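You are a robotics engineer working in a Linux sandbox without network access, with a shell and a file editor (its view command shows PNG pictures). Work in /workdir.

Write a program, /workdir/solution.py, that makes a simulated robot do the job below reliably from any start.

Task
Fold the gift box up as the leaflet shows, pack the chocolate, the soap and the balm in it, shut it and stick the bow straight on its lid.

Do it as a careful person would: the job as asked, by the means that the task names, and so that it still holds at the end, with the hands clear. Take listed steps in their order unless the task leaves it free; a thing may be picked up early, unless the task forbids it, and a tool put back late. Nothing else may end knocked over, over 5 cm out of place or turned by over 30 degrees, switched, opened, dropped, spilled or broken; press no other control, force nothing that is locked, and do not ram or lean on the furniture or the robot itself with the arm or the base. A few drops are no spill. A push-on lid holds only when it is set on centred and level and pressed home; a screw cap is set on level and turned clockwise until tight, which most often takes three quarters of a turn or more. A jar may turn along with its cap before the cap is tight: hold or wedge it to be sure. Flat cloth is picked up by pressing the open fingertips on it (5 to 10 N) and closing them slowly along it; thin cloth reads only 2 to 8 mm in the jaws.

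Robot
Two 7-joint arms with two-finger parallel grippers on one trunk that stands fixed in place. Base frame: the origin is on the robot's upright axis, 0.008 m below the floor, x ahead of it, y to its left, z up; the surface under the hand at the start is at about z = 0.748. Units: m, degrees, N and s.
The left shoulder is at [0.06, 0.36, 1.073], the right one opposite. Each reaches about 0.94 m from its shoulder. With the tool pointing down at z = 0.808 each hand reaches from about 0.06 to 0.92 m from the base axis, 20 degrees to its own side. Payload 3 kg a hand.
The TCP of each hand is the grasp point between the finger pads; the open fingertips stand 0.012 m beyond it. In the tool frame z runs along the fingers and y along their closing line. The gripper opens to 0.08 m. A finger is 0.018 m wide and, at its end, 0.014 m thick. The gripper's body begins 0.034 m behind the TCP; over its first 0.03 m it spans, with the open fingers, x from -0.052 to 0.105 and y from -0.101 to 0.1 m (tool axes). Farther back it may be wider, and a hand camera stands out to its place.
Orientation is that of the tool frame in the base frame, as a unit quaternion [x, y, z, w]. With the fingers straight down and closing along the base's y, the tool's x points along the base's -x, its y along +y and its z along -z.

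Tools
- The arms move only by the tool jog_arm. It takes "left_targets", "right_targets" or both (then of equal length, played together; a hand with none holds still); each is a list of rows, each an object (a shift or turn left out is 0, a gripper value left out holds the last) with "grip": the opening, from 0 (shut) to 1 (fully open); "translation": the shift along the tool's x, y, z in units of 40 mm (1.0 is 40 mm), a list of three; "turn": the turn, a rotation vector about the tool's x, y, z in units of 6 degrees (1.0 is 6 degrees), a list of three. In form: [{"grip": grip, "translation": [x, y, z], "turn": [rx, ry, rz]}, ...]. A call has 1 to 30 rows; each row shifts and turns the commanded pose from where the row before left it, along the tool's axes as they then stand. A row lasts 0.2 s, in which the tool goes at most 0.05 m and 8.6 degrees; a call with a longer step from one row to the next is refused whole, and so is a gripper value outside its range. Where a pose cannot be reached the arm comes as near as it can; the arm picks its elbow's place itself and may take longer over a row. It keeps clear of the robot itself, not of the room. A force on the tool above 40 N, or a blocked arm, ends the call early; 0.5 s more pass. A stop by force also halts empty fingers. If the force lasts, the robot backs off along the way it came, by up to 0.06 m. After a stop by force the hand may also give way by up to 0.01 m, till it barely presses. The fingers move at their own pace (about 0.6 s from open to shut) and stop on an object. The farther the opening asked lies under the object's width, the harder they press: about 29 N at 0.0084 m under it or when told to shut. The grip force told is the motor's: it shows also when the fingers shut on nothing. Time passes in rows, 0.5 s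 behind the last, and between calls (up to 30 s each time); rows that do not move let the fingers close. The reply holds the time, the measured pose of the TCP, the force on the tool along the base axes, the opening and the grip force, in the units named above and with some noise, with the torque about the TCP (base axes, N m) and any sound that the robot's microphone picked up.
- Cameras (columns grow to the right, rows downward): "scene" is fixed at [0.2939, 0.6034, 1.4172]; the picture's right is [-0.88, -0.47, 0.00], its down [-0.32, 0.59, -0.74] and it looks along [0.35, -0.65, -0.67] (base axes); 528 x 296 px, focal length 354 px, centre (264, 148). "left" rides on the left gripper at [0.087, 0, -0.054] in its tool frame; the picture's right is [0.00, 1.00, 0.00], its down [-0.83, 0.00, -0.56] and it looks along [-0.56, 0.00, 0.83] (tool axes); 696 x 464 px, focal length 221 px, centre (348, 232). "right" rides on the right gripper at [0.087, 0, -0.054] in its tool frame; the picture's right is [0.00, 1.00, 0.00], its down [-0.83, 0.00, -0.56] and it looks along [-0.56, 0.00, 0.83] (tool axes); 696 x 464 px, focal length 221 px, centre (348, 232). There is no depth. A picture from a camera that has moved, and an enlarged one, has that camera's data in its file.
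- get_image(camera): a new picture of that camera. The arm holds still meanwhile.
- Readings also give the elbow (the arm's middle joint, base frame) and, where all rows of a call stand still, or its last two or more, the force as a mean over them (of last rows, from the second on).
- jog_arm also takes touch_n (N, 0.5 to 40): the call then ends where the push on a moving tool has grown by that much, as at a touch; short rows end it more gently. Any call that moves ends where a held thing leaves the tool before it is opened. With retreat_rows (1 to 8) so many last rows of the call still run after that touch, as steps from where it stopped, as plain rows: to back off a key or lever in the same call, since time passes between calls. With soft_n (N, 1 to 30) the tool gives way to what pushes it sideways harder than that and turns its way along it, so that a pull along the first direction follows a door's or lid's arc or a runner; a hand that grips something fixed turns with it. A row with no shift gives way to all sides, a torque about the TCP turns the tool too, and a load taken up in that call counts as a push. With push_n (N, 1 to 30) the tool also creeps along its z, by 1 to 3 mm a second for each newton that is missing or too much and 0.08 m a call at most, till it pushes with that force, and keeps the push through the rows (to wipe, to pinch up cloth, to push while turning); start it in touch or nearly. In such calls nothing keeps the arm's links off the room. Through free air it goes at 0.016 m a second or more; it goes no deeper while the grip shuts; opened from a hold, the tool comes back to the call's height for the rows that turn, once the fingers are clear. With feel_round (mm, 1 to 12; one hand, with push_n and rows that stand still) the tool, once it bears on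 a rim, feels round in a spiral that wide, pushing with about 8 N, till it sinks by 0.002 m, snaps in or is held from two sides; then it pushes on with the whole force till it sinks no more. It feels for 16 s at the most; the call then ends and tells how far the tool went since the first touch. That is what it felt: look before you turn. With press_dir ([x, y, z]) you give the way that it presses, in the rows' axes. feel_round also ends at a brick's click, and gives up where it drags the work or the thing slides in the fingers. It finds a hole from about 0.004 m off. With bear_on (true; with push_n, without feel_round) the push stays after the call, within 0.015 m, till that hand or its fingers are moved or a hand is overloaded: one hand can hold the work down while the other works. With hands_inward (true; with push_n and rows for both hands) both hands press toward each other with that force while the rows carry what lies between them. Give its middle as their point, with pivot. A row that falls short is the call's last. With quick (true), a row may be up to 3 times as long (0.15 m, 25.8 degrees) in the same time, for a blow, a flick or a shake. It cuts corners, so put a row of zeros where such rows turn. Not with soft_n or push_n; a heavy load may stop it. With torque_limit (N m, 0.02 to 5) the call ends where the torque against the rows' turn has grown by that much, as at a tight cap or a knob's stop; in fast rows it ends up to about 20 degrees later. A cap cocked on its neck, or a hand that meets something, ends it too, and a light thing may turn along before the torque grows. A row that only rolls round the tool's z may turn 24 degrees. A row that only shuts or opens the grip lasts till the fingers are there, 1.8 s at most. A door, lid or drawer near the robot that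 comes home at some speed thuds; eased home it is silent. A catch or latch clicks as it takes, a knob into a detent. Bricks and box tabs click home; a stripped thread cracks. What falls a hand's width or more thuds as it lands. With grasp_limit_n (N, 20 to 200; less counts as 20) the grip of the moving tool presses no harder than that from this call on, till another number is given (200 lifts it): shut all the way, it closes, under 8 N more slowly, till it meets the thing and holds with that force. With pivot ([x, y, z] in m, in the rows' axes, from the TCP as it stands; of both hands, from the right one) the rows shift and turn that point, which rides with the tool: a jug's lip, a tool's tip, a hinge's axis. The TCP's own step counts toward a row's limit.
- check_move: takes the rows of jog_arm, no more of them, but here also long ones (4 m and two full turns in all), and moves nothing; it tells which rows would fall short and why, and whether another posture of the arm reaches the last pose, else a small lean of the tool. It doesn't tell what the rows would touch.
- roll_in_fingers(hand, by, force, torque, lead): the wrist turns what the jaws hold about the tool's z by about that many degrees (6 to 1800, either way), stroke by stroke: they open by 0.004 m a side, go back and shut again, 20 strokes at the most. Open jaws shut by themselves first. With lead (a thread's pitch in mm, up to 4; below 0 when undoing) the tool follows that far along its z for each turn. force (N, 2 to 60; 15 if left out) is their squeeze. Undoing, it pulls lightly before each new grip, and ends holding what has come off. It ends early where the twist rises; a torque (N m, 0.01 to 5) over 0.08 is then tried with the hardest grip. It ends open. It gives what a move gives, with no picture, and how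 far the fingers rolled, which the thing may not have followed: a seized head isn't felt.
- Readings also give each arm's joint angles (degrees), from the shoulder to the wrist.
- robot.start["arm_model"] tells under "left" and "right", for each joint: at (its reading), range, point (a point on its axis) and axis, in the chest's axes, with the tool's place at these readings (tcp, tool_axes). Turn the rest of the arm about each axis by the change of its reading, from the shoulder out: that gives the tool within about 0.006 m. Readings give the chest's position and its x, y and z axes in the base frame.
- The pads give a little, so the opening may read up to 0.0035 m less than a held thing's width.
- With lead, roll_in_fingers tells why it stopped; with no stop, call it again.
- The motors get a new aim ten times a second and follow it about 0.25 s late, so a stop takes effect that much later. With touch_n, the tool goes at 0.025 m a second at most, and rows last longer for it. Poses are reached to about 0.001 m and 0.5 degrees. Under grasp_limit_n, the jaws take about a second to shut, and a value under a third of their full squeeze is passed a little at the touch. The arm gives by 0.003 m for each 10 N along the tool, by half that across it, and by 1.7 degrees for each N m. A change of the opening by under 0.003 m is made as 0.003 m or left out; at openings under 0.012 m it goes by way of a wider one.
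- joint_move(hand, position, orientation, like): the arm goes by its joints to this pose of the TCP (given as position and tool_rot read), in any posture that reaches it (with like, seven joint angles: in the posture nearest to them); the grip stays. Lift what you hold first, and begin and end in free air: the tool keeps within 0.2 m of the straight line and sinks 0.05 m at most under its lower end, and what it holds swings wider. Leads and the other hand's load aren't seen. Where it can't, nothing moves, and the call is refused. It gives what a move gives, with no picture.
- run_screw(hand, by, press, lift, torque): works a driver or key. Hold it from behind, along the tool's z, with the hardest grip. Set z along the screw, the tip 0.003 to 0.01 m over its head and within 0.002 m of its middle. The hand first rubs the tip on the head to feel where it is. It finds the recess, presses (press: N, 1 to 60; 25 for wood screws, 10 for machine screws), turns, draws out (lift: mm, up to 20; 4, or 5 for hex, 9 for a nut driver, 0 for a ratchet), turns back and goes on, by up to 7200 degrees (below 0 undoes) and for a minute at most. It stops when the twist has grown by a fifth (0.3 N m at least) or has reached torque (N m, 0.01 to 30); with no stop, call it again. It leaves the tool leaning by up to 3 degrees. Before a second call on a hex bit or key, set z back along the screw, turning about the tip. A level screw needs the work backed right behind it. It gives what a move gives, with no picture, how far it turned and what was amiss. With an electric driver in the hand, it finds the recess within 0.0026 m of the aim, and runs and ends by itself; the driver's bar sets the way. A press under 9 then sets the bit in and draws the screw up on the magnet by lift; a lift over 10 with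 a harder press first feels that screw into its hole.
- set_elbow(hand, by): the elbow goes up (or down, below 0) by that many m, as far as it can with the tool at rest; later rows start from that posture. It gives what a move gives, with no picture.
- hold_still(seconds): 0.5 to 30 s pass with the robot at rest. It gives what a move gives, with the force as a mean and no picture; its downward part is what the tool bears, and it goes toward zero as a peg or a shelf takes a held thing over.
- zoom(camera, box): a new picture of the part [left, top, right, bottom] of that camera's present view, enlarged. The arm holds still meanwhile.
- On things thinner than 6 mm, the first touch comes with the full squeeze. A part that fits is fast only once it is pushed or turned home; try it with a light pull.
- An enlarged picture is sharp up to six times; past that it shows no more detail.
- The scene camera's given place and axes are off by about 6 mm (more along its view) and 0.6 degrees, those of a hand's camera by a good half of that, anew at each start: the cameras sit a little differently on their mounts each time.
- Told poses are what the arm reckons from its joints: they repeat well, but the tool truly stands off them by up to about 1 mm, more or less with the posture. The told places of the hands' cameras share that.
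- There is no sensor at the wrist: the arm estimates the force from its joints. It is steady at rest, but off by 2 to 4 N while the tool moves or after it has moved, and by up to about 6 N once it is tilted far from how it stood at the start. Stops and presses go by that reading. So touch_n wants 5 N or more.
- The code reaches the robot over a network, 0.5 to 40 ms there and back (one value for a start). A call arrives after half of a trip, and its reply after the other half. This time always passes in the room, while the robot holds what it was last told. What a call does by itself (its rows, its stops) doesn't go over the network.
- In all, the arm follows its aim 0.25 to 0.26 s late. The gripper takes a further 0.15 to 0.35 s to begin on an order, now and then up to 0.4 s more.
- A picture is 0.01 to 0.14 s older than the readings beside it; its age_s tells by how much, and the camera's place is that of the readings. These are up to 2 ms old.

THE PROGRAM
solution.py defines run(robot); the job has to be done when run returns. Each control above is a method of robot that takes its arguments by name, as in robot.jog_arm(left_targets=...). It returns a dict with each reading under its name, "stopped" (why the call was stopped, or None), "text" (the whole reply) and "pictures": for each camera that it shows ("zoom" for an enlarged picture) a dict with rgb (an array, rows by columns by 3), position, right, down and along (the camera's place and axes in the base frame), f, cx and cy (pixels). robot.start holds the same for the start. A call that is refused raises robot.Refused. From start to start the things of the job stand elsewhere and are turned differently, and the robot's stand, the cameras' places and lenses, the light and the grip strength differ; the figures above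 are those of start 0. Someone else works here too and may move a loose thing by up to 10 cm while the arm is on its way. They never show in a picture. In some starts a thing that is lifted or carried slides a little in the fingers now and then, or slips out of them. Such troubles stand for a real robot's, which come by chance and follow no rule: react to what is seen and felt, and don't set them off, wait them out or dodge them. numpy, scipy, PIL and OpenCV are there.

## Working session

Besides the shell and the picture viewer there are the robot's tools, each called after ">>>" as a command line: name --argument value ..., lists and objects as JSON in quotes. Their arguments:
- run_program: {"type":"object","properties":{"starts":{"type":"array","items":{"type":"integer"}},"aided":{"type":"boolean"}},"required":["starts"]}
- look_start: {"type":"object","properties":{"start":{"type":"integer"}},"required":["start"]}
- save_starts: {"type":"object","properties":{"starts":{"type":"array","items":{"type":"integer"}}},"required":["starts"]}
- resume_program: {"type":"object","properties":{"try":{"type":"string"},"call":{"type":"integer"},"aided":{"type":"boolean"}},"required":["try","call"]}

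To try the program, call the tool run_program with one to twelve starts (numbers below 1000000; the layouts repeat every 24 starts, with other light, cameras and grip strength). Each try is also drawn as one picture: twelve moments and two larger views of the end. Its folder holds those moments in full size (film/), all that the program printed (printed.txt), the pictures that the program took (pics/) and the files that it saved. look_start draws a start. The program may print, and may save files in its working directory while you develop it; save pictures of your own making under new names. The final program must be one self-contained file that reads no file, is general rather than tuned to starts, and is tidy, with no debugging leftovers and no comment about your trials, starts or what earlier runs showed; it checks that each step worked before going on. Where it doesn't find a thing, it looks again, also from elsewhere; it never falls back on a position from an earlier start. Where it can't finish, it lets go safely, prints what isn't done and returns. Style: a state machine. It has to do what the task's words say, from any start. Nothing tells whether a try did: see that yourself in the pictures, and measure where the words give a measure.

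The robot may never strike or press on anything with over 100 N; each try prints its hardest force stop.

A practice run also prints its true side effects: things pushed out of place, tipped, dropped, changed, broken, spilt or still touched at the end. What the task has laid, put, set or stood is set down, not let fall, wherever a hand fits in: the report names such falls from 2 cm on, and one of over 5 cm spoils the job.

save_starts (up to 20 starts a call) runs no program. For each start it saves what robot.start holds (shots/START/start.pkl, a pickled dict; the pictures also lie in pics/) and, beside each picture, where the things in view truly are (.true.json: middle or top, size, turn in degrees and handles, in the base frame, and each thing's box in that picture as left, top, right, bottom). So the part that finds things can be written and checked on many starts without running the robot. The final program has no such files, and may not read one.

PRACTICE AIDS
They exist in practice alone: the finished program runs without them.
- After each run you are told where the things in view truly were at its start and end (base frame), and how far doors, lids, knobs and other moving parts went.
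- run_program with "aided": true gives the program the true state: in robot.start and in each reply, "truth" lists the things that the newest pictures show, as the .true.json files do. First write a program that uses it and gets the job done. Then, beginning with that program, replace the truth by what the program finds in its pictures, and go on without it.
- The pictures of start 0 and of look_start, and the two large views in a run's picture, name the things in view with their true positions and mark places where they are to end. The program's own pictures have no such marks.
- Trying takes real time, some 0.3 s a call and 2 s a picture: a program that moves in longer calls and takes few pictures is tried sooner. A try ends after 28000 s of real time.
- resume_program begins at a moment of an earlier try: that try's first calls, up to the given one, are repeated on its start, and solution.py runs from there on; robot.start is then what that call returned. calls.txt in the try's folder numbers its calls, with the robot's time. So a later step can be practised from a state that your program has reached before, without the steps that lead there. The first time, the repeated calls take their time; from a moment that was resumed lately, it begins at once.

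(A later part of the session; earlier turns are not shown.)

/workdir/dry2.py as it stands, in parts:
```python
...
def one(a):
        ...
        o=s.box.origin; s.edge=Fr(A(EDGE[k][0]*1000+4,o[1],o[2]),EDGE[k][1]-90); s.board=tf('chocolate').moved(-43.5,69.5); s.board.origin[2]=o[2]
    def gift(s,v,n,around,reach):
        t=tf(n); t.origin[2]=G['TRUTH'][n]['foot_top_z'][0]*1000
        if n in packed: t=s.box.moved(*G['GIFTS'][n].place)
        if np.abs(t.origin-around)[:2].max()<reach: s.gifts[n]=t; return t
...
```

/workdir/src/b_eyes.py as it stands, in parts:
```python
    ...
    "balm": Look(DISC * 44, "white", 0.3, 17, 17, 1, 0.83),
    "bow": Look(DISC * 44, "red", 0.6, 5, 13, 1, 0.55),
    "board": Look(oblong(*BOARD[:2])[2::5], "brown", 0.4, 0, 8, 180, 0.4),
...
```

```bash
cd /workdir && sed -n 1,420p src/d_job.py
```

```text
# --------------------------------------------------------------------------------------- job

# period: the turn after which the jaws fit it again; grip: where they take it, along its v;
# shifts: how far beside that they may take it; place: its middle in the box's frame;
# lean: of the hand that takes it
Gift = namedtuple("Gift", "width period grip shifts place lean")
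GIFTS = {
    "chocolate": Gift(42, 180, 0, (0, 8, -8, -16, -24), (-30.5, 4), 0),
    "soap": Gift(54, 180, 10, (0,), (23, -22), 0),
    "balm": Gift(46, 10, 0, (0,), (27, 27), 8),
    "bow": Gift(47, 180, 0, (0,), (20, 0), 0),
}
# overlap: how far the box is in the palm's way; gap: between the fingers and the other gifts
Grasp = namedtuple("Grasp", "cost frame opening overlap gap")
# How far the upright right hand can turn either way.
TWIST = (-40, 140)
SIDE_FOLDS = ("front ear", "back ear", "outer", "top", "inner")


class Job:
    """The states of the job. Each does one step, checks it and returns the next state."""

    def __init__(self, robot):
        self.robot = robot
        self.arms = Arms(robot)
        self.eyes = Eyes(robot, self.arms)
        self.fallback = self.survey     # the state to go on from after a setback
        self.side = RIGHT               # the side wall in the making
        self.side_step = self.fold_ears
        self.held = None                # the box's frame as the hand on its front wall has it
        self.lifted = None              # the frame from which the blank was lifted
        self.taken = None               # the frame in which the gift in the hand was taken
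        self.todo = list(GIFTS)

    # ------------------------------------------------------------------------------- helpers

    @property
    def box(self):
        return self.eyes.box

    def go(self, side, *poses, **options):
        return self.arms.move(self.box.of(side).path(*poses), **options)

    def both(self, *poses, **options):
        paths = self.box.of(LEFT).path(*poses) | self.box.of(RIGHT).path(*poses)
        return self.arms.move(paths, **options)

    def where(self, side):
        return self.box.of(side).local(self.arms.pose(side).p)

    def shift_to(self, side, where):
        self.arms.move({side: [self.arms.aim[side]._replace(p=self.box.of(side).point(where))]})

    def prepare(self, side, posture, R, where=CLEAR):
        """Takes a hand well away from the box and there into another posture."""
        for detour in ((0, 0, 0), (40, 0, 70), (40, -70, 30)):
            self.shift_to(side, where + detour)
            try:
                return self.arms.swing(side, self.box.of(side).pose(Pose(where + detour, R)),
                                       POSTURES[posture, side])
            except self.robot.Refused:
                log("  refused", posture, detour)  #DEV
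                if not self.held:
                    self.shift_to(-side, CLEAR + (50, 0, 30))
        raise Setback(f"the {HAND[side]} arm finds no way into its posture")

    def check_pinch(self, *sides):
        for side in sides:
            if not 0.8 < self.arms.width(side) < 3.5:
                raise Setback(f"the {HAND[side]} hand does not hold the card")

    def beside_board(self, depth, room, least_x):
        """A place for the box: depth behind the table's edge, room to the left of the board."""
        y = max(self.eyes.board_corners()[:, 1].max() + room, 40)
        edge = self.eyes.edge
        x = edge.origin[0] + (y - edge.origin[1]) / np.tan(np.radians(edge.yaw))
        return Frame(vec(max(x + depth, least_x), y, self.box.origin[2]), min(y / 30, 6) - 90)

    # ----------------------------------------------------------------------------- the blank

    def survey(self):
        eyes = self.eyes
        views = [eyes.view(side) for side in HAND]
        for view in views:
            view.balance()
        eyes.overlay(views, [], ANYWHERE)
        around = Frame(self.box.origin * (0, 1, 1) + (540, -40, 0), -90)
        for R in (rot(Z, 50) @ UPRIGHT, rot(Z, -25) @ rot(X, 20) @ UPRIGHT):
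            pose = Pose(vec(170, 0, 240), R, 80)
            self.arms.move(around.of(LEFT).path(pose) | around.path(pose))
            views += [eyes.view(side) for side in HAND]
        eyes.calibrate(views)
        eyes.find_furniture(views)
        for name in self.todo[:-1]:
            eyes.find_gift(views[2::2], name, eyes.board.origin, 130)
        self.fallback = self.find_blank
        return self.slide_blank

    def find_blank(self):
        self.both(Pose(vec(150, 0, 220), UPRIGHT))
        self.eyes.look(LEFT, RIGHT, folds={name: self.eyes.folds[name]
                                           for name in ("front", "back", "lid")})
        depth = self.eyes.edge.local(self.box.point((62, -56, 0)))[1]
        return self.grip_front if 0 < depth < 26 else self.slide_blank

    def turn_blank(self):
        """The left hand turns the blank till the right hand can reach its corner."""
        dev_shape(self, off=1)  #DEV
        self.arms.move({RIGHT: [self.arms.aim[RIGHT].shifted(v=-200)]})
        way = [self.box.moved(-110, 60, yaw=-angle).moved(110, -60) for angle in range(0, 25, 4)]
        self.arms.move({LEFT: [self.box.pose(rake(height)) for height in (90, 6)]})
        self.arms.move({LEFT: [self.box.pose(rake(-5))]}, step=1.5)
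        self.arms.move({LEFT: [at.pose(rake(-4)) for at in way]}, step=7, jolts=3)
        self.eyes.box = way[-1]
        self.arms.move({LEFT: [self.box.pose(rake(60).shifted(v=10))]})
        dev_state(self, "turned")  #DEV
        self.go(LEFT, Pose(vec(150, 0, 220), UPRIGHT))
        self.eyes.look(LEFT)
        return self.slide_blank

    def slide_blank(self):
        """Both hands draw the blank forward till its front wall overhangs the table's edge."""
        dev_shape(self, touch="rbe lbe ro lo rt lt ri li")  #DEV
        if np.linalg.norm(self.box.point(rake(0).p) - self.arms.shoulder(RIGHT)) > 870:
            return self.turn_blank
        self.both(rake(90), rake(6))
        self.both(rake(-5), step=1.5)
        dev_state(self, "down")  #DEV
        dev_shape(self, off=1)  #DEV
        felt = np.mean([self.where(side)[2] for side in HAND]) - rake(-CARD / 2).p[2]
        felt *= not DRY  #DEV
        start, edge = self.box.moved(z=np.clip(felt, -2, 2)), self.eyes.edge
        along, _, height = edge.local(start.origin)
        goal = edge.moved(along, 66, height)
        goal = goal.moved(min(0, goal.local(self.eyes.board_corners())[:, 0].min() - 235))
        way = [start.toward(goal, share) for share in np.linspace(0, 1, 11)]
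        self.arms.move({side: [at.of(side).pose(rake(-3)) for at in way] for side in HAND},
                       step=7, jolts=3)
        self.eyes.box = goal
        dev_state(self, "slid")  #DEV
        self.both(rake(60).shifted(v=10))
        return self.find_blank

    def grip_front(self):
        dev_shape(self, off=0, touch="f")  #DEV
        low = front_pinch(max(self.eyes.folds["front"], 15))
        self.prepare(RIGHT, "lid", lid_pinch(-19.5, 0).R)
        self.prepare(LEFT, "front", front_pinch(70).R, vec(-50, -40, 180))
        self.go(LEFT, front_pinch(40).backed(52).opened(50), low.backed(45).opened(50))
        self.go(LEFT, low.opened(50), step=20)
        self.go(LEFT, low)
        dev_state(self, "low", "l")  #DEV
        self.check_pinch(LEFT)
        return self.fold_back if self.eyes.folds["back"] < 60 else self.fold_front

    def fold_back(self):
        """The left hand lifts the blank; the right one takes it by a wing and folds the back up."""
        def raised(frame, back, lid, lift, tilt):
            poses = {LEFT: front_pinch(15), RIGHT: lid_pinch(back, lid)}
            return {side: frame.of(side).pose(pose.tipped(tilt, -56).shifted(z=lift))
                    for side, pose in poses.items()}

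        def carry(*stages, **options):
            self.arms.move({side: [stage[side] for stage in stages] for side in HAND}, **options)
            self.check_pinch(LEFT, RIGHT)

        dev_shape(self, off=1)  #DEV
        low, wing = front_pinch(15), lid_pinch(0, 0).tipped(-19.5, -56).shifted(z=210)
        self.lifted = home = self.box
        self.go(LEFT, low.shifted(z=40), low.shifted(-20, 15, 100), step=30)
        self.eyes.box = Frame(vec(560, 130, home.origin[2]), -90)
        self.arms.move(self.box.of(LEFT).path(low.shifted(z=210))
                       | self.box.path(wing.backed(70).opened(60)), step=30)
        self.check_pinch(LEFT)
        self.go(RIGHT, wing.opened(60), step=25)
        self.go(RIGHT, wing)
        dev_state(self, "wing", "r")  #DEV
        self.check_pinch(LEFT, RIGHT)
        halfway, self.eyes.box = self.box.toward(home, 0.5), home
        carry(raised(halfway, 15, 24, 130, -3), raised(home, 50, 28, 60, 0), turn=6)
        self.arms.wait(4)
        dev_state(self, "lid", "")  #DEV
        carry(*[raised(home, *stage) for stage in (
            (70, 20, 50, 0), (90, 12, 45, 0), (105, 8, 45, -2), (120, 6, 48, -6),
            (132, 4, 55, -10), (143, 3, 62, -14))], turn=6)
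        self.eyes.folds.update(back=77, lid=88)
        self.arms.wait(12)
        dev_state(self, "b141")  #DEV
        carry(*[raised(home, *stage) for stage in (
            (125, 5, 52, -8), (110, 8, 45, -3), (95, 9, 40, 0), (84, 9, 35, 0))])
        wing = lid_pinch(84, 9).shifted(z=35).opened(70)
        away = Pose(CLEAR + X * 50, lid_pinch(60, 0).R, 70)
        self.go(RIGHT, wing)
        self.arms.move({RIGHT: [home.pose(wing.backed(70).shifted(z=20)),
                                self.beside_board(72, 250, 575).pose(away)]})
        dev_state(self, "b", "")  #DEV
        self.go(LEFT, low, step=10)
        self.lifted = None
        return self.fold_front

    def fold_front(self):
        dev_shape(self, off=0, b=84, lid=9, f=90, touch="f rw")  #DEV
        self.go(LEFT, *[front_pinch(angle).shifted(z=-1) for angle in range(30, 91, 15)])
        self.eyes.box, self.eyes.folds["front"] = self.beside_board(72, 250, 575), 50
        dev_shape(self)  #DEV
        self.go(LEFT, front_pinch(90), step=15)
        self.arms.wait(2)
        dev_state(self, "f90", "l")  #DEV
        self.check_pinch(LEFT)
        dev_shape(self, f=52)  #DEV
        self.go(LEFT, *[front_pinch(angle) for angle in (75, 62, 51)])
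        self.go(LEFT, front_pinch(51).opened(30))
        self.go(LEFT, front_pinch(51).backed(40).opened(30))
        dev_state(self, "f", "")  #DEV
        return self.hold_front

    # ------------------------------------------------------------------------ the side walls

    def hold_front(self):
        """One hand holds the front wall upright, so that the other can make its side wall."""
        self.fallback, holder, folds = self.hold_front, -self.side, self.eyes.folds
        moves = {holder: ("hold", front_hold(70).R, vec(40, -80, 190)),
                 self.side: ("ears", ear_push(-1, 0).R)}
        for side in (LEFT, RIGHT):
            self.prepare(side, *moves[side])
        loose = ["front", "back", "lid"]
        loose += [(name, self.side) for name in SIDE_FOLDS if folds[name, self.side]]
        self.eyes.look(LEFT, RIGHT, folds={name: folds[name] for name in loose})
        angle = np.clip(self.eyes.folds["front"], 49, 90)
        hold = front_hold(angle)
        self.go(holder, hold.backed(90).opened(30), hold.backed(25).opened(30))
        self.go(holder, hold.opened(30), step=10)
        self.go(holder, hold)
        dev_state(self, "pinch", HAND[holder][0])  #DEV
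        self.check_pinch(holder)
        dev_shape(self, f=90)  #DEV
        self.held, self.eyes.folds["front"] = self.box.of(holder), 90
        self.go(holder, *[front_hold(angle + (90 - angle) * share).shifted(z=-3 * share)
                          for share in (1 / 3, 2 / 3, 1)])
        return self.side_step

    def fold_ears(self):
        side = self.side
        dev_side(self, "fe")  #DEV
        self.go(side, ear_push(-1, 0, 50, 12).shifted(z=50), ear_push(-1, 0, 36, 10))
        dev_side(self, "fe", fe=138)  #DEV
        self.eyes.folds["front ear", side] = 80
        self.go(side, *[ear_push(-1, *stage) for stage in (
            (20, 31), (40, 27), (60, 25), (80, 28), (100, 36), (115, 38), (128, 30), (139, 30))])
        self.arms.wait(5)
        dev_state(self, "fe", HAND[side][0])  #DEV
        dev_side(self, "fe", fe=80)  #DEV
        self.go(side, *[ear_push(-1, angle, 30) for angle in (120, 100, 85, 75)],
                ear_push(-1, 90, 36, 60).shifted(z=15), ear_push(1, 30, 78, 0).shifted(z=20),
                ear_push(1, 0, 70, 20).shifted(z=20), ear_push(1, 0, 45, 16).shifted(z=12))
        dev_side(self, "be", be=138, b=87)  #DEV
        self.eyes.folds["back ear", side] = 84
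        self.go(side, *[ear_push(1, *stage) for stage in (
            (0, 42), (20, 40), (40, 36), (60, 34), (80, 32), (100, 32))])
        self.go(side, ear_nip(100, 34, 0), ear_nip(102, 34, 36))
        self.go(side, ear_nip(88, 35, 40), ear_nip(74, 38, 38))
        for stage in ((68, 39, 28), (66, 39, 22), (66, 42, 19)):
            self.go(side, ear_nip(*stage))
        if np.linalg.norm(self.arms.pose(side).p - self.arms.aim[side].p) > 5:
            raise Setback("the fingers did not get round the back ear")
        self.arms.wait(7)
        dev_state(self, "be", HAND[side][0])  #DEV
        dev_side(self, "be", be=80)  #DEV
        self.go(side, *[ear_nip(u, 36, 24) for u in (68, 74, 80, 86, 92, 98, 125)], SIDE_VIEW)
        dev_state(self, "ears", "")  #DEV
        return self.raise_side

    def raise_side(self):
        """The box is tipped, so that the fingertips get under its side flap and can raise it."""
        self.side_step, side = self.raise_side, self.side
        dev_shape(self, off=1)  #DEV
        tipped, under = front_hold().tipped(-21, 56), flap_lift(0, 118).shifted(z=24)
        self.arms.move(self.held.path(front_hold(), tipped, tipped)
                       | self.box.of(side).path(under.shifted(u=21, z=42), under.shifted(u=18),
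                                                under))
        self.arms.move(self.held.path(front_hold().shifted(z=-3))
                       | self.box.of(side).path(flap_lift(20)), turn=4)
        dev_state(self, "scoop", "")  #DEV
        dev_side(self, "i t o", o=45, off=0)  #DEV
        self.check_pinch(-side)
        self.go(side, *[flap_lift(angle) for angle in range(30, 91, 10)])
        self.arms.wait(2)
        self.go(side, flap_lift(65), flap_lift(40), flap_lift(30, 150), SIDE_VIEW)
        dev_state(self, "raised", "")  #DEV
        back = 75 if side == RIGHT else 89
        self.eyes.look(side, folds={"back": back, "lid": back + 9, ("outer", side): 44}, held=True)
        if self.eyes.folds["outer", side] < 28:
            raise Setback("the side flap was not raised")
        return self.right_back

    def right_back(self):
        """Pushes the back wall upright by the lid's wing, or the side wall would jam on its ear."""
        self.side_step, side = self.right_back, self.side
        dev_side(self, "w i t o")  #DEV
        if side == RIGHT:
            behind = Pose(vec(120, 125, 130), rot(Y, 75) @ INWARD)
            self.go(side, behind.shifted(95, -85), behind.shifted(u=45), behind)
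            self.go(side, behind.shifted(v=-65), step=20)
            self.go(side, behind.shifted(v=-25), step=10)
            self.go(side, behind.shifted(45, -25, 5))
            dev_state(self, "back", "")  #DEV
        return self.lock_side

    def lock_side(self):
        """Rolls the side flap over the ears and presses it down till its tabs click home."""
        side, clicks = self.side, self.arms.clicks + 2
        self.go(side, Pose(vec(230, 0, 130), leaning(25), 56))
        dev_side(self, "fe be i t o", o=90, t=45, i=45)  #DEV
        self.eyes.folds.update({(name, side): 90 for name in SIDE_FOLDS})
        self.go(side, *[flap_push(*stage) for stage in (
            (205, 60), (170, 60), (145, 82), (115, 96), (85, 98), (60, 92), (45, 80))])
        self.go(side, flap_roll(90, 32, 25, 56), flap_roll(90, 32, 25, 48),
                flap_roll(90, 32, 25), flap_roll(105, 32, 20))
        dev_state(self, "105", HAND[side][0])  #DEV
        for stage in ((120, 33, 15), (135, 35, 11), (150, 39, 6)):
            self.go(side, flap_roll(*stage))
        for depth in (20, 17, 14, 14):
            if self.arms.clicks < clicks and self.squeeze_side():
                for pose in (astride(25, 0), astride(25, 9), astride(24, 0), astride(depth, 0),
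                             astride(depth, 20)):
                    if self.arms.clicks < clicks:
                        self.go(side, pose, step=2.5)
                        dev_state(self, "seat", HAND[side][0])  #DEV
        self.go(side, astride(26, 20))
        self.go(side, astride(32, 40), astride(100, 40),
                Pose(vec(200, -30, 170), leaning(15), 40))
        dev_state(self, "done", "")  #DEV
        dev_side(self, "", o=90, t=90, i=90, fe=90, be=90)  #DEV
        if self.arms.clicks < clicks:
            raise Setback("the side wall's tabs did not click home")
        self.eyes.folds["back"] = 88 if side == RIGHT else 90
        if side == LEFT:
            return self.fold_tuck
        self.side, self.side_step = LEFT, self.fold_ears
        self.go(RIGHT, Pose(CLEAR + X * 60, leaning(15)))
        self.put_down(self.beside_board(80, 115, 570))
        return self.hold_front

    def squeeze_side(self):
        """Squeezes the inner wall against the outer one. True if they have come together."""
        side = self.side
        self.go(side, flap_roll(160, 43, 2))
        self.go(side, astride(30, 0), jolts=2)
        for _ in range(3):
            if self.arms.width(side) > 7.5:
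                self.arms.wait(1.5)
        dev_state(self, "shut", HAND[side][0])  #DEV
        return self.arms.width(side) <= 7.5

    def put_down(self, goal):
        """The hand on the front wall takes the box to a new place and lets go."""
        dev_shape(self, off=1)  #DEV
        holder, lifted = self.held.side, front_hold().shifted(z=3)
        self.go(holder, lifted)
        self.eyes.box = goal
        self.go(holder, lifted, front_hold(), step=25)
        dev_shape(self, off=0)  #DEV
        self.held = None
        self.go(holder, front_hold().opened(40))
        self.go(holder, front_hold().backed(90).opened(40))

    def fold_tuck(self):
        """Creases the tuck flap and bends the lid back, out of the way of the packing."""
        self.side_step = self.fold_tuck
        dev_shape(self, touch="f tuck")  #DEV
        self.go(LEFT, Pose(CLEAR, leaning(35), 70))
        self.eyes.look(LEFT, folds={name: self.eyes.folds[name] for name in ("lid", "tuck")},
                       held=True)
        self.prepare(LEFT, "tuck", tuck_pinch(87, 0).R)
        lid, tuck = self.eyes.folds["lid"], self.eyes.folds["tuck"]
        pinch = tuck_pinch(lid, tuck)
        above = pinch.backed(55).opened(70)
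        self.go(LEFT, above.shifted(u=150), above)
        self.go(LEFT, pinch.opened(70), step=30)
        self.go(LEFT, pinch)
        dev_state(self, "pinch", "l")  #DEV
        self.check_pinch(LEFT, RIGHT)
        dev_shape(self, lid=-50, tuck=108)  #DEV
        self.eyes.folds.update(lid=61, tuck=60)
        self.go(LEFT, *[tuck_pinch(lid + (35 - lid) * share, tuck + (108 - tuck) * share)
                        for share in np.linspace(0, 1, 9)])
        self.arms.wait(4)
        dev_state(self, "fold", "l")  #DEV
        self.check_pinch(LEFT, RIGHT)
        dev_shape(self, lid=-30, tuck=61)  #DEV
        rest = tuck_pinch(58, 60)
        self.go(LEFT, tuck_pinch(43, 92), tuck_pinch(51, 76), rest)
        self.go(LEFT, rest.opened(60))
        away = rest.backed(54).opened(60)
        self.go(LEFT, away, away.shifted(u=260))
        dev_state(self, "off", "")  #DEV
        self.fallback = self.begin_packing
        place = self.beside_board(80, 160, 570)
        overlap = max([-8] + [self.grasp(name, place).overlap for name in self.eyes.gifts])
        self.put_down(place.moved(-overlap - 8))
        return self.begin_packing

    # ----------------------------------------------------------------------------- the gifts

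    def grasp(self, name, box):
        """The best way to take a gift, with the box at this place."""
        gift, gifts = GIFTS[name], self.eyes.gifts
        palm = np.vstack([grid(np.linspace(-104, 104, 9), (-32, 32), [0]), Y * -110, Y * 54])
        others = vec(*[point for other in self.todo if other != name and other in gifts
                       for point in gifts[other].point(LOOKS[other].rim @ (X, Y))]).reshape(-1, 3)
        options = []
        for turn, shift, play in grid(range(0, 360, gift.period), gift.shifts, (10, 6, 3)):
            frame = gifts[name].moved(v=gift.grip, yaw=turn).moved(v=shift)
            twist = wrap(frame.yaw + 90)
            if not TWIST[0] <= twist <= TWIST[1]:
                continue
            u, v, _ = box.local(frame.point(palm)).T
            overlap = np.max(np.where((v > -62) & (v < 170), np.where(v < 55, 92, 138) - u, -99))
            u, v, _ = abs(frame.local(others)).T
            gap = np.min(np.maximum(u - gift.width / 2 - play - 15, v - 9), initial=99)
```

```bash
cd /workdir && sed -n 421,744p src/d_job.py; cat src/dev.py; cat build.py
```

```text
            cost = max(overlap, 0) + 20 * max(4 - gap, 0) + abs(twist) / 20 + abs(shift) / 5 - play
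            options.append(Grasp(cost, frame, gift.width + 2 * play, overlap, gap))
        return min(options, key=lambda option: option.cost)

    def holds(self, name):
        return abs(self.arms.width(RIGHT) - GIFTS[name].width + 1) < 4

    def check_held(self, name):
        if not self.holds(name):
            raise Setback(f"the {name} is not in the hand")

    def begin_packing(self):
        self.shift_to(LEFT, CLEAR)
        self.prepare(RIGHT, "upright", UPRIGHT)
        return self.inspect_box

    def inspect_box(self):
        """Sees which gifts lie in the box."""
        self.go(RIGHT, OVERVIEW)
        views = self.eyes.look(LEFT, RIGHT, folds={"lid": 61})
        self.todo = [name for name in GIFTS if name == "bow"
                     or not self.eyes.find_gift(views[1:], name, self.box.origin, 60)]
        return self.fold_wings if self.todo == ["bow"] else self.seek_gift

    def seek_gift(self):
        """Looks for the next gift over its board, then on the table round about."""
        board = self.eyes.board.origin
        between = (board + self.box.point(X * 60)) / 2
        for spot in (board, between, board - X * 100, board - Y * 150):
            self.arms.move(self.box._replace(origin=spot).path(Pose(vec(0, -20, 190), UPRIGHT, 80)))
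            views = [self.eyes.view(RIGHT)]
            seen = [name for name in self.todo if self.eyes.find_gift(views, name, spot, 160)]
            if self.todo[0] in seen:
                # A gift that is hemmed in waits till its neighbour is packed.
                free = [name for name in seen if self.grasp(name, self.box).gap > 0]
                self.todo.sort(key=lambda name: (name == "bow", name not in free))
                return self.pick_gift
        raise Setback(f"the {self.todo[0]} is nowhere to be seen")

    def make_room(self):
        """Takes the box by its side wall and slides it away from the next gift."""
        distance = self.grasp(self.todo[0], self.box).overlap + 10
        grip = astride(50, 0) if self.todo[0] != "bow" else astride(50, 0).shifted(u=17.5)
        free = grip.opened(36) if self.todo[0] != "bow" else grip.shifted(u=18)
        self.go(RIGHT, free.shifted(u=50, z=80), free.shifted(z=40))
        self.go(RIGHT, free, step=15)
        self.go(RIGHT, grip, step=3)
        self.eyes.box = self.box.moved(-distance)
        dev_shape(self)  #DEV
        self.go(RIGHT, grip, step=4)
        self.go(RIGHT, free)
        self.go(RIGHT, free.shifted(z=80))
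        return self.inspect_box if self.todo[0] != "bow" else self.inspect_lid

    def pick_gift(self):
        name = self.todo[0]
        gift = GIFTS[name]
        R = rot(X, gift.lean) @ UPRIGHT
        for height in (110, 45):
            _, last, wide, overlap, _ = self.grasp(name, self.box)
            if overlap > 0 and last.origin[2] < self.box.origin[2] + HINGE[2] / 2:
                return self.make_room
            self.arms.move(last.path(Pose(Z * height, R, max(wide, gift.width + 20))))
            if not self.eyes.find_gift([self.eyes.view(RIGHT)], name, last.origin, 110, 0.7):
                raise Setback(f"the {name} is no longer where it was")
        _, frame, wide, _, _ = self.grasp(name, self.box)
        if np.linalg.norm(frame.origin - last.origin) > 12:
            self.arms.move(last.path(Pose(Z * 110, R, 80)))
            return self.seek_gift
        self.arms.move(frame.path(Pose(Z * 40, R, wide)))
        if self.arms.move(frame.path(Pose(Z * 17, R, wide)), touch_n=8, step=3):
            raise Setback(f"the fingers met something beside the {name}")
        self.arms.move(frame.path(Pose(Z * 17, R)), grasp_limit_n=20)
        dev_state(self, name, "r")  #DEV
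        self.check_held(name)
        self.taken = frame
        self.arms.move(frame.path(Pose(Z * 100, R)))
        self.check_held(name)
        return self.lay_bow if name == "bow" else self.pack_gift

    def pack_gift(self):
        name = self.todo[0]
        gift = GIFTS[name]
        offset = self.taken.local(self.eyes.gifts[name].origin)
        u, v = gift.place - offset[:2]
        low = Pose(vec(u, v, 29 + gift.lean / 4), rot(X, gift.lean) @ UPRIGHT)
        above = low._replace(p=vec(u, min(v, -10), 105))
        self.go(RIGHT, above._replace(p=vec(200, -10, 105)), above, step=30)
        self.check_held(name)
        dev_look(self, RIGHT)  #DEV
        self.go(RIGHT, low.shifted(z=26), low.shifted(z=8), step=30)
        self.go(RIGHT, low, step=3)
        dev_state(self, "down", "r")  #DEV
        self.taken, width = None, self.arms.width(RIGHT) + 5
        self.go(RIGHT, low.opened(width))
        self.go(RIGHT, low.shifted(z=21).opened(width), above.opened(width), grasp_limit_n=200)
        dev_thing(self, name)  #DEV
        return self.inspect_box

    # ------------------------------------------------------------------------------- the lid

    def fold_wings(self):
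        self.fallback = self.fold_wings
        dev_shape(self, touch="lw rw lid")  #DEV
        for side in HAND:
            self.prepare(side, "wing", wing_pinch(60, 0).R)
        self.eyes.look(LEFT, RIGHT, folds={"lid": 61})
        lid = self.eyes.folds["lid"]
        pinch = {side: self.box.of(side).pose(wing_pinch(lid, self.eyes.folds["wing", side]))
                 for side in HAND}
        self.arms.move({side: [pinch[side].backed(60).opened(60)] for side in HAND})
        self.arms.move({side: [pinch[side].opened(60)] for side in HAND}, step=30)
        self.arms.move({side: [pinch[side]] for side in HAND})
        dev_state(self, "pinch")  #DEV
        self.check_pinch(LEFT, RIGHT)
        dev_shape(self, lid=-37)  #DEV
        self.both(wing_pinch(50, 10))
        for side, rest in ((RIGHT, 35), (LEFT, 52)):
            dev_shape(self, **{HAND[side][0] + "w": 100})  #DEV
            self.eyes.folds["wing", side] = 52
            self.go(side, *[wing_pinch(50, angle) for angle in np.linspace(25, 100, 6)])
            self.arms.wait(4)
            dev_state(self, "fold", HAND[side][0])  #DEV
            self.check_pinch(LEFT, RIGHT)
            dev_shape(self, **{HAND[side][0] + "w": 50})  #DEV
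            self.go(side, *[wing_pinch(50, angle) for angle in np.linspace(85, rest, 4)])
        dev_shape(self, lid=-19)  #DEV
        rest, self.eyes.folds["lid"] = wing_pinch(68, 52), 68
        self.both(rest)
        self.both(rest.opened(30))
        self.both(rest.backed(50).opened(30), Pose(vec(240, 20, 200), leaning(45), 30))
        dev_state(self, "off", "")  #DEV
        return self.insert_wings

    def insert_wings(self):
        """Both hands hold the wings in and lower the lid till they are caught in the box."""
        self.fallback = self.insert_wings
        dev_shape(self, touch="lw rw lid tuck", lw=52, rw=52)  #DEV
        for side in HAND:
            self.prepare(side, "nip", wing_nip(66, 0).R)
        self.eyes.look(LEFT, RIGHT, folds={"lid": self.eyes.folds["lid"]})
        lid = self.eyes.folds["lid"]
        if lid > 122:
            return self.shut_lid
        self.both(wing_nip(lid, 180, 0, 8), wing_nip(lid, 128, 20, 8))
        dev_shape(self, lw=104, rw=104)  #DEV
        self.both(wing_nip(lid, 100, gap=8), wing_nip(lid, 77, gap=8), step=8)
        self.both(wing_nip(lid, 69), step=8)
        dev_state(self, "in")  #DEV
        dev_look(self, LEFT, RIGHT)  #DEV
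        dev_shape(self, off=1)  #DEV
        for shares in np.linspace(1 / 9, 1, 9).reshape(3, 3):
            self.both(*[wing_nip(lid + (140 - lid) * share, 69) for share in shares], step=10)
            dev_state(self, "roll")  #DEV
            dev_look(self, LEFT, RIGHT)  #DEV
        dev_shape(self, off=0, lid=53, lw=88, rw=88)  #DEV
        self.eyes.folds.update({"lid": 138, ("wing", LEFT): 88, ("wing", RIGHT): 88})
        self.both(wing_nip(140, 97), step=6)
        dev_shape(self, lid=75)  #DEV
        self.both(wing_nip(150, 97), wing_nip(162, 97), step=10)
        self.arms.wait(6)
        dev_state(self, "down")  #DEV
        dev_shape(self, off=1)  #DEV
        self.both(*[wing_nip(angle, 97) for angle in (150, 138, 122)], step=10)
        self.both(wing_nip(118, 170))
        dev_state(self, "off", "")  #DEV
        dev_shape(self, off=0, lid=50)  #DEV
        return self.shut_lid

    def shut_lid(self):
        """The left hand props the box; the right one tucks the flap in and presses the lid home."""
        dev_shape(self, touch="b tuck lid")  #DEV
        self.prepare(LEFT, "prop", back_prop().R)
        self.prepare(RIGHT, "cup", lid_press(180).R)
        self.eyes.look(LEFT, RIGHT, folds={"lid": self.eyes.folds["lid"], "tuck": 60})
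        lid = self.eyes.folds["lid"]
        if lid < 122:
            raise Setback("the lid sprang open")
        self.go(LEFT, back_prop().shifted(150, 30, 110), back_prop().shifted(40, 30, 10),
                back_prop(70))
        self.go(LEFT, back_prop(), step=5)
        cup = tuck_cup(lid, 57, 36, 76)
        self.go(RIGHT, cup.shifted(150, -60, 60), cup.shifted(z=40))
        for stage in ((lid, 57, 36, 76), (lid + 1, 75, 36, 76), (lid + 2, 95, 36, 76),
                      (lid + 3, 113, 36, 60), (max(lid + 4, 144), 113, 35), (151, 113, 32),
                      (158, 110, 28)):
            dev_shape(self, lid=stage[0] - 87, tuck=stage[1])  #DEV
            self.go(RIGHT, tuck_cup(*stage), step=12)
        dev_state(self, "cup", "r")  #DEV
        self.go(RIGHT, lid_press(158), step=10)
        for angle in (168, 176, 180, 182):
            dev_shape(self, lid=angle - 87, tuck=90)  #DEV
            touched = self.go(RIGHT, lid_press(angle), touch_n=12)
            dev_state(self, f"p{angle}", "r")  #DEV
            if touched:
                break
        self.arms.wait(6)
        short = self.where(RIGHT)[2] - lid_press(180).p[2]
        self.go(RIGHT, lid_press(angle - 10), step=4)
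        self.go(RIGHT, lid_press(172).shifted(z=100))
        self.go(LEFT, back_prop(90), back_prop(90).shifted(150, 0, 110))
        dev_state(self, "off", "")  #DEV
        self.go(LEFT, Pose(vec(260, -40, 120), back_prop().R, 80))
        flaps = {"tuck": 90, ("wing", LEFT): 88, ("wing", RIGHT): 88}
        self.eyes.look(LEFT, RIGHT, folds={"lid": 180} | flaps)
        if short > 4 or self.eyes.folds["lid"] < 174 or min(map(self.eyes.folds.get, flaps)) < 72:
            raise Setback("the lid is not shut")
        self.eyes.folds.update({"lid": 180} | flaps)
        return self.begin_bow

    # ------------------------------------------------------------------------------- the bow

    def begin_bow(self):
        self.fallback = self.begin_bow
        self.shift_to(LEFT, CLEAR)
        self.prepare(RIGHT, "upright", UPRIGHT)
        return self.inspect_lid

    def bow_offset(self):
        """How far the bow lies from its place; None if it is not on the lid."""
        self.go(RIGHT, OVERVIEW)
        views = self.eyes.look(LEFT, RIGHT)
        bow = self.eyes.find_gift(views, "bow", self.box.origin, 60)
        return bow and np.linalg.norm(self.box.local(bow.origin)[:2] - GIFTS["bow"].place)

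    def inspect_lid(self):
        offset = self.bow_offset()
        if offset is None:
            return self.seek_gift
        return self.press_bow if offset < 4 else self.pick_gift

    def lay_bow(self):
        place = Pose(vec(*GIFTS["bow"].place, 0), UPRIGHT)
        self.go(RIGHT, place.shifted(z=110), place.shifted(z=88), step=30)
        self.check_held("bow")
        self.go(RIGHT, place.shifted(z=72), touch_n=6, step=2.5)
        dev_state(self, "touch", "r")  #DEV
        self.taken = None
        self.arms.move({RIGHT: [self.arms.aim[RIGHT].opened(65)]})
        self.go(RIGHT, place.shifted(z=110).opened(65), grasp_limit_n=200)
        dev_thing(self, "bow")  #DEV
        return self.inspect_lid

    def press_bow(self):
        """Presses the bow on, then nudges it: if it sticks, the box comes along."""
        place = Pose(vec(*GIFTS["bow"].place, 0), UPRIGHT)
        self.go(RIGHT, place.shifted(z=105))
        self.go(RIGHT, place.shifted(z=83), step=2.5)
        self.arms.wait(5)
        dev_state(self, "press", "r")  #DEV
        place = place.opened(70)
        self.go(RIGHT, place.shifted(z=110).opened(0), step=10)
        self.go(RIGHT, place.shifted(z=110))
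        self.go(RIGHT, place.shifted(z=78), step=15)
        self.go(RIGHT, place.shifted(u=-22, z=78), step=0.8)
        self.eyes.box = self.box.moved(-10)
        self.go(RIGHT, place.shifted(z=80), place.shifted(z=120))
        dev_thing(self, "bow")  #DEV
        offset = self.bow_offset()
        if offset is None or offset > 6:
            raise Setback("the bow does not stick")
        self.shift_to(RIGHT, CLEAR)
        return None

    # ------------------------------------------------------------------------------ setbacks

    def let_go(self):
        """Sets down what the hands hold, opens them and draws them clear of the box."""
        taken, lifted = self.taken, self.lifted
        self.taken = self.lifted = self.held = None
        self.arms.resume()
        if taken and self.holds(self.todo[0]):
            self.shift_to(RIGHT, self.where(RIGHT) * (1, 1, 0) + Z * 110)
            down = Pose(Z * 17, rot(X, GIFTS[self.todo[0]].lean) @ UPRIGHT)
            self.arms.move(taken.path(down.shifted(z=90), down.shifted(z=20)), step=30)
            self.arms.move(taken.path(down), touch_n=8, step=3)
        if lifted:
            self.eyes.box = lifted
            self.withdraw(RIGHT)
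            self.go(LEFT, front_pinch(15).shifted(z=50), front_pinch(15), step=20)
        for side in sorted(HAND, key=lambda side: 0.8 < self.arms.width(side) < 3.5):
            self.withdraw(side)
        return self.fallback

    def withdraw(self, side):
        hand = self.arms.aim[side].opened(self.arms.width(side) + 12)
        self.arms.move({side: [hand]}, grasp_limit_n=200, jolts=1)
        if np.linalg.norm(self.where(side) - CLEAR) > 100:
            self.arms.move({side: [hand.backed(60)]}, step=15, jolts=1)
            self.shift_to(side, self.where(side) * (1, 1, 0) + Z * CLEAR[2])
            self.shift_to(side, CLEAR)

    def undone(self):
        """What is left of the job, in words."""
        steps = ["fold the box", *[f"pack the {name}" for name in self.todo[:-1]],
                 "shut the lid", "stick the bow on"]
        if self.fallback == self.begin_bow:
            return steps[-1]
        folded = self.fallback in (self.begin_packing, self.fold_wings, self.insert_wings)
        return ", ".join(steps[folded:])


def run(robot):
    job = Job(robot)
    state, visits, setbacks, beaten = job.survey, Counter(), Counter(), False
    state = dev_begin(job, state)  #DEV
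    while state:
        dev_enter(job, state)  #DEV
        step = state.__name__, job.side, len(job.todo)
        visits[step] += 1
        try:
            following = state()
        except (Setback, robot.Refused) as setback:
            log("SETBACK", setback)  #DEV
            dev_setback(job)  #DEV
            print(f"{state.__name__}: {setback}")
            setbacks[step] += 1
            following = job.let_go
        if beaten:
            print("Not done:", job.undone())
            return
        beaten = following and (setbacks[step] > 3 or visits[step] > 12)
        state = job.let_go if beaten else following
    dev_end(job)  #DEV


# ---- development only
import pickle
DRY = False
LOG = open('log.txt', 'w')
def log(*a): print(*a, file=LOG, flush=True)
SH = {'front wall': 'f', 'back wall': 'b', 'lid': 'lid', 'tuck flap': 'tuck'}
for _m in ('left', 'right'): SH.update({_m + ' outer wall': _m[0] + 'o', _m + ' wall top': _m[0] + 't', _m + ' inner wall': _m[0] + 'i', _m + ' front ear': _m[0] + 'fe', _m + ' back ear': _m[0] + 'be', _m + ' lid wing': _m[0] + 'w'})
TRUTH, ANG, _last, _ST, _LOOKS = {}, {}, {}, open('states.pk', 'wb'), open('looks.pk', 'wb')
def dev_truth(r):
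    for t in r.get('truth') or []:
        TRUTH[t['name']] = t
        if 'now' in t: ANG[SH.get(t['name'][9:], t['name'])] = t['now']
def dev_reading(r):
    dev_truth(r)
    if not DRY: pickle.dump({k: v for k, v in r.items() if k != 'pictures'}, _ST); _ST.flush()
    for l in r['text'].split('\n'):
        if l.startswith(('heard', 'stopped')) and 'as was asked' not in l: log('   !', r['t'], l[:90])
def _f(v, d=0): return ','.join(f'{x + 0.0:.{d}f}' for x in np.round(v, d))
def true_frame(n='gift box'):
    t = TRUTH[n]; return Frame(vec(*t['centre']) * 1000, t['yaw'])
def dev_state(job, tag, hands='lr'):
    a, B = job.arms, job.box; r = a.reading
    s = ' '.join(f'{n}={v:.0f}' for n, v in sorted(ANG.items()) if abs(v - _last.get(n, 0)) > 1.5 and not _last.update({n: v}))
    b = [t for t in r.get('truth') or [] if t['name'] == 'gift box']
    b = f"{_f(B.local(true_frame().origin))} y{wrap(b[0]['yaw'] - B.yaw):.0f}" + (f" t{b[0]['tilt']}" if b[0]['tilt'] else '') if b else '-'
    log(' ', tag, r['t'], s, '|', b, *[f"{HAND[h][0].upper()}[{_f(B.of(h).local(a.pose(h).p))}]F[{_f(a.force(h) @ rot(Z, B.yaw))}]w{a.width(h):.1f}" for h in (LEFT, RIGHT) if HAND[h][0] in hands])
def dev_thing(job, n):
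    if n in TRUTH: log('   ', n, _f(job.box.local(true_frame(n).origin)), f'y{wrap(TRUTH[n]["yaw"] - job.box.yaw):.0f} t{TRUTH[n]["tilt"]}')
def dev_shape(job, **k): pass
def dev_side(job, touch, **k):
    m = HAND[job.side][0]
    dev_shape(job, touch='f b ' + ' '.join(m + t for t in touch.split()), **{n if n in ('b', 'off') else m + n: v for n, v in k.items()})
STATE = ['']
def dev_enter(job, state):
    STATE[0] = state.__name__; log(state.__name__, job.arms.reading['t'])
def dev_begin(job, state): return state
_PICS, _N = [], [0]
def dev_picture(eyes, side, r):
    dev_truth(r); p = r['pictures'][HAND[side]]
    _PICS.append({**p, 'side': side, 'rgb': cv2.imencode('.png', p['rgb'])[1], 'fresh': [t['name'] for t in r.get('truth') or []], 'reading': {k: v for k, v in eyes.arms.reading.items() if k != 'pictures'}})
def dev_dump(e, what, expected=None):
    if not _PICS: return
    pickle.dump({'state': STATE[0], 'what': what, 'views': _PICS, 'truth': TRUTH, 'ang': ANG, 'guess': tuple(e.box), 'folds': dict(e.folds), 'expected': expected, 'board': e.board and tuple(e.board),
                 'cams': {s: (c.tint, c.mount) for s, c in e.cameras.items()}}, _LOOKS); _LOOKS.flush(); _PICS.clear(); _N[0] += 1
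def true_fold(k):
    g = lambda n: ANG.get(n, 0)
    if isinstance(k, str): return g('b') + g('lid') if k == 'lid' else g(k if k == 'tuck' else k[0])
    return g(HAND[k[1]][0] + ''.join(w[0] for w in k[0].split()))
def dev_fit(e, found, folds, share):
    dev_dump(e, 'box', folds); b, F = found
    t = true_frame() if 'gift box' in TRUTH else b
    log(f'  fit#{_N[0] - 1} {share:.2f} d[{_f(e.box.local(b.origin)[:2])} y{wrap(b.yaw - e.box.yaw):.0f}] err[{_f(t.local(b.origin))} y{wrap(b.yaw - t.yaw):.0f}]',
        *[f"{k if isinstance(k, str) else ''.join(w[0] for w in k[0].split())}={F[k]:.0f}/{true_fold(k):.0f}" for k in folds])
def dev_gift(e, name, fr, score):
    dev_dump(e, name)
    if name in TRUTH: log(f'  see#{_N[0] - 1} {name} {score:.2f}', *([f'err[{_f(true_frame(name).local(fr.origin)[:2])} y{wrap(fr.yaw - TRUTH[name]["yaw"], LOOKS[name].period):.0f}]'] if score > LOOKS[name].least else []))
    else: log(f'  see#{_N[0] - 1} {name} {score:.2f}', _f(e.box.local(fr.origin)), f'y{wrap(fr.yaw - e.box.yaw):.0f}')
def dev_look(job, *sides):
    if DRY: return
    for side in sides: job.eyes.view(side)
    dev_dump(job.eyes, 'extra')
def dev_setback(job):
    dev_look(job, LEFT, RIGHT); dev_state(job, 'last')
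def dev_end(job):
    log('END', job.arms.reading['t'], *[f'{k}={v:.0f}' for k, v in sorted(ANG.items()) if abs(v - 90) > 2.5])
    for n in GIFTS: dev_thing(job, n)
"""build.py aided|dev|final [extra.py ...]"""
import sys,py_compile
mode=sys.argv[1]; rd=lambda n:open('/workdir/src/'+n).read()
src=rd('a_base.py')+rd('b_eyes.py')+rd('c_moves.py')+rd('d_job.py')
if mode=='final': src=''.join(l for l in src.splitlines(True) if not l.rstrip().endswith('#DEV'))
else: src+=rd('dev.py')+''.join(open(f).read() for f in sys.argv[2:])
open('/workdir/solution.py','w').write(src); py_compile.compile('/workdir/solution.py',doraise=True)
```

```bash
cd /workdir && sed -i 's/def gift(s,v,n,around,reach):/def gift(s,v,n,around,reach,strictness=1):/' dry2.py && sed -i 's/"red", 0.6, 5, 13, 1, 0.55)/"red", 0.6, 5, 13, 1, 0.4)/' src/b_eyes.py && time python3 dry2.py
```

```text
150 grip_front lJ5:6(s7 x1)
151 grip_front lJ5:6(s7 x1)
170 fold_back lJ5:7(s7 x1)
183 fold_back rJ2:6(s7 x3) rJ7:1(s10 x10)
189 fold_back rJ2:7(s7 x1) rJ7:7(s10 x2)
197 fold_back lJ5:7(s7 x1)
231 hold_front lJ5:7(s1 x4)
232 hold_front lJ5:6(s1 x13)
233 hold_front lJ5:6(s1 x13)
531 fold_wings rJ2:8(s2 x1)
532 fold_wings rJ2:5(s2 x14)
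533 fold_wings rJ2:5(s2 x14)
537 fold_wings rJ2:7(s2 x1)
t 434
real	0m38.679s
user	1m15.875s
sys	0m0.146s
```

```bash
cd /workdir && python3 build.py dev && cat sb.sh && cat lk.py | head -50
```

```text
#!/bin/bash
# sb.sh RUN [before] [nth] [after]: log around the nth setback
f=$(ls runs/$1*/log.txt); n=$(grep -n SETBACK $f | sed -n "${3:-1}p" | cut -d: -f1); a=$((n-${2:-8})); [ $a -lt 1 ] && a=1
echo "== $1"; sed -n "$a,$((n+${4:-1}))p" $f | cut -c1-150
"""lk.py run:index[t] ... : looks with the fitted (or true) model drawn"""
import sys; from vis import *
out=[]
for a in sys.argv[1:]:
    run,j=a.split(':'); l=st2.recs(run,'looks')[int(j.strip('tr'))]; E,V=load(l)
    if 't' in j: E.box=tframe(l['truth']); E.folds=tfolds(l['ang'])
    elif l['what']=='box' and 'r' not in j:
        try: E.fit(V,l['expected'])
        except Setback: pass
    out+=[pic(v)['rgb'][...,::-1] for v in l['views']] if 'r' in j else show(E,V)
if len(out)%2 and len(out)>1: out.append(out[0]*0)
cv2.imwrite('/workdir/tmp/m.png',np.vstack([np.hstack(out[i:i+2]) for i in range(0,len(out),2)]))
```

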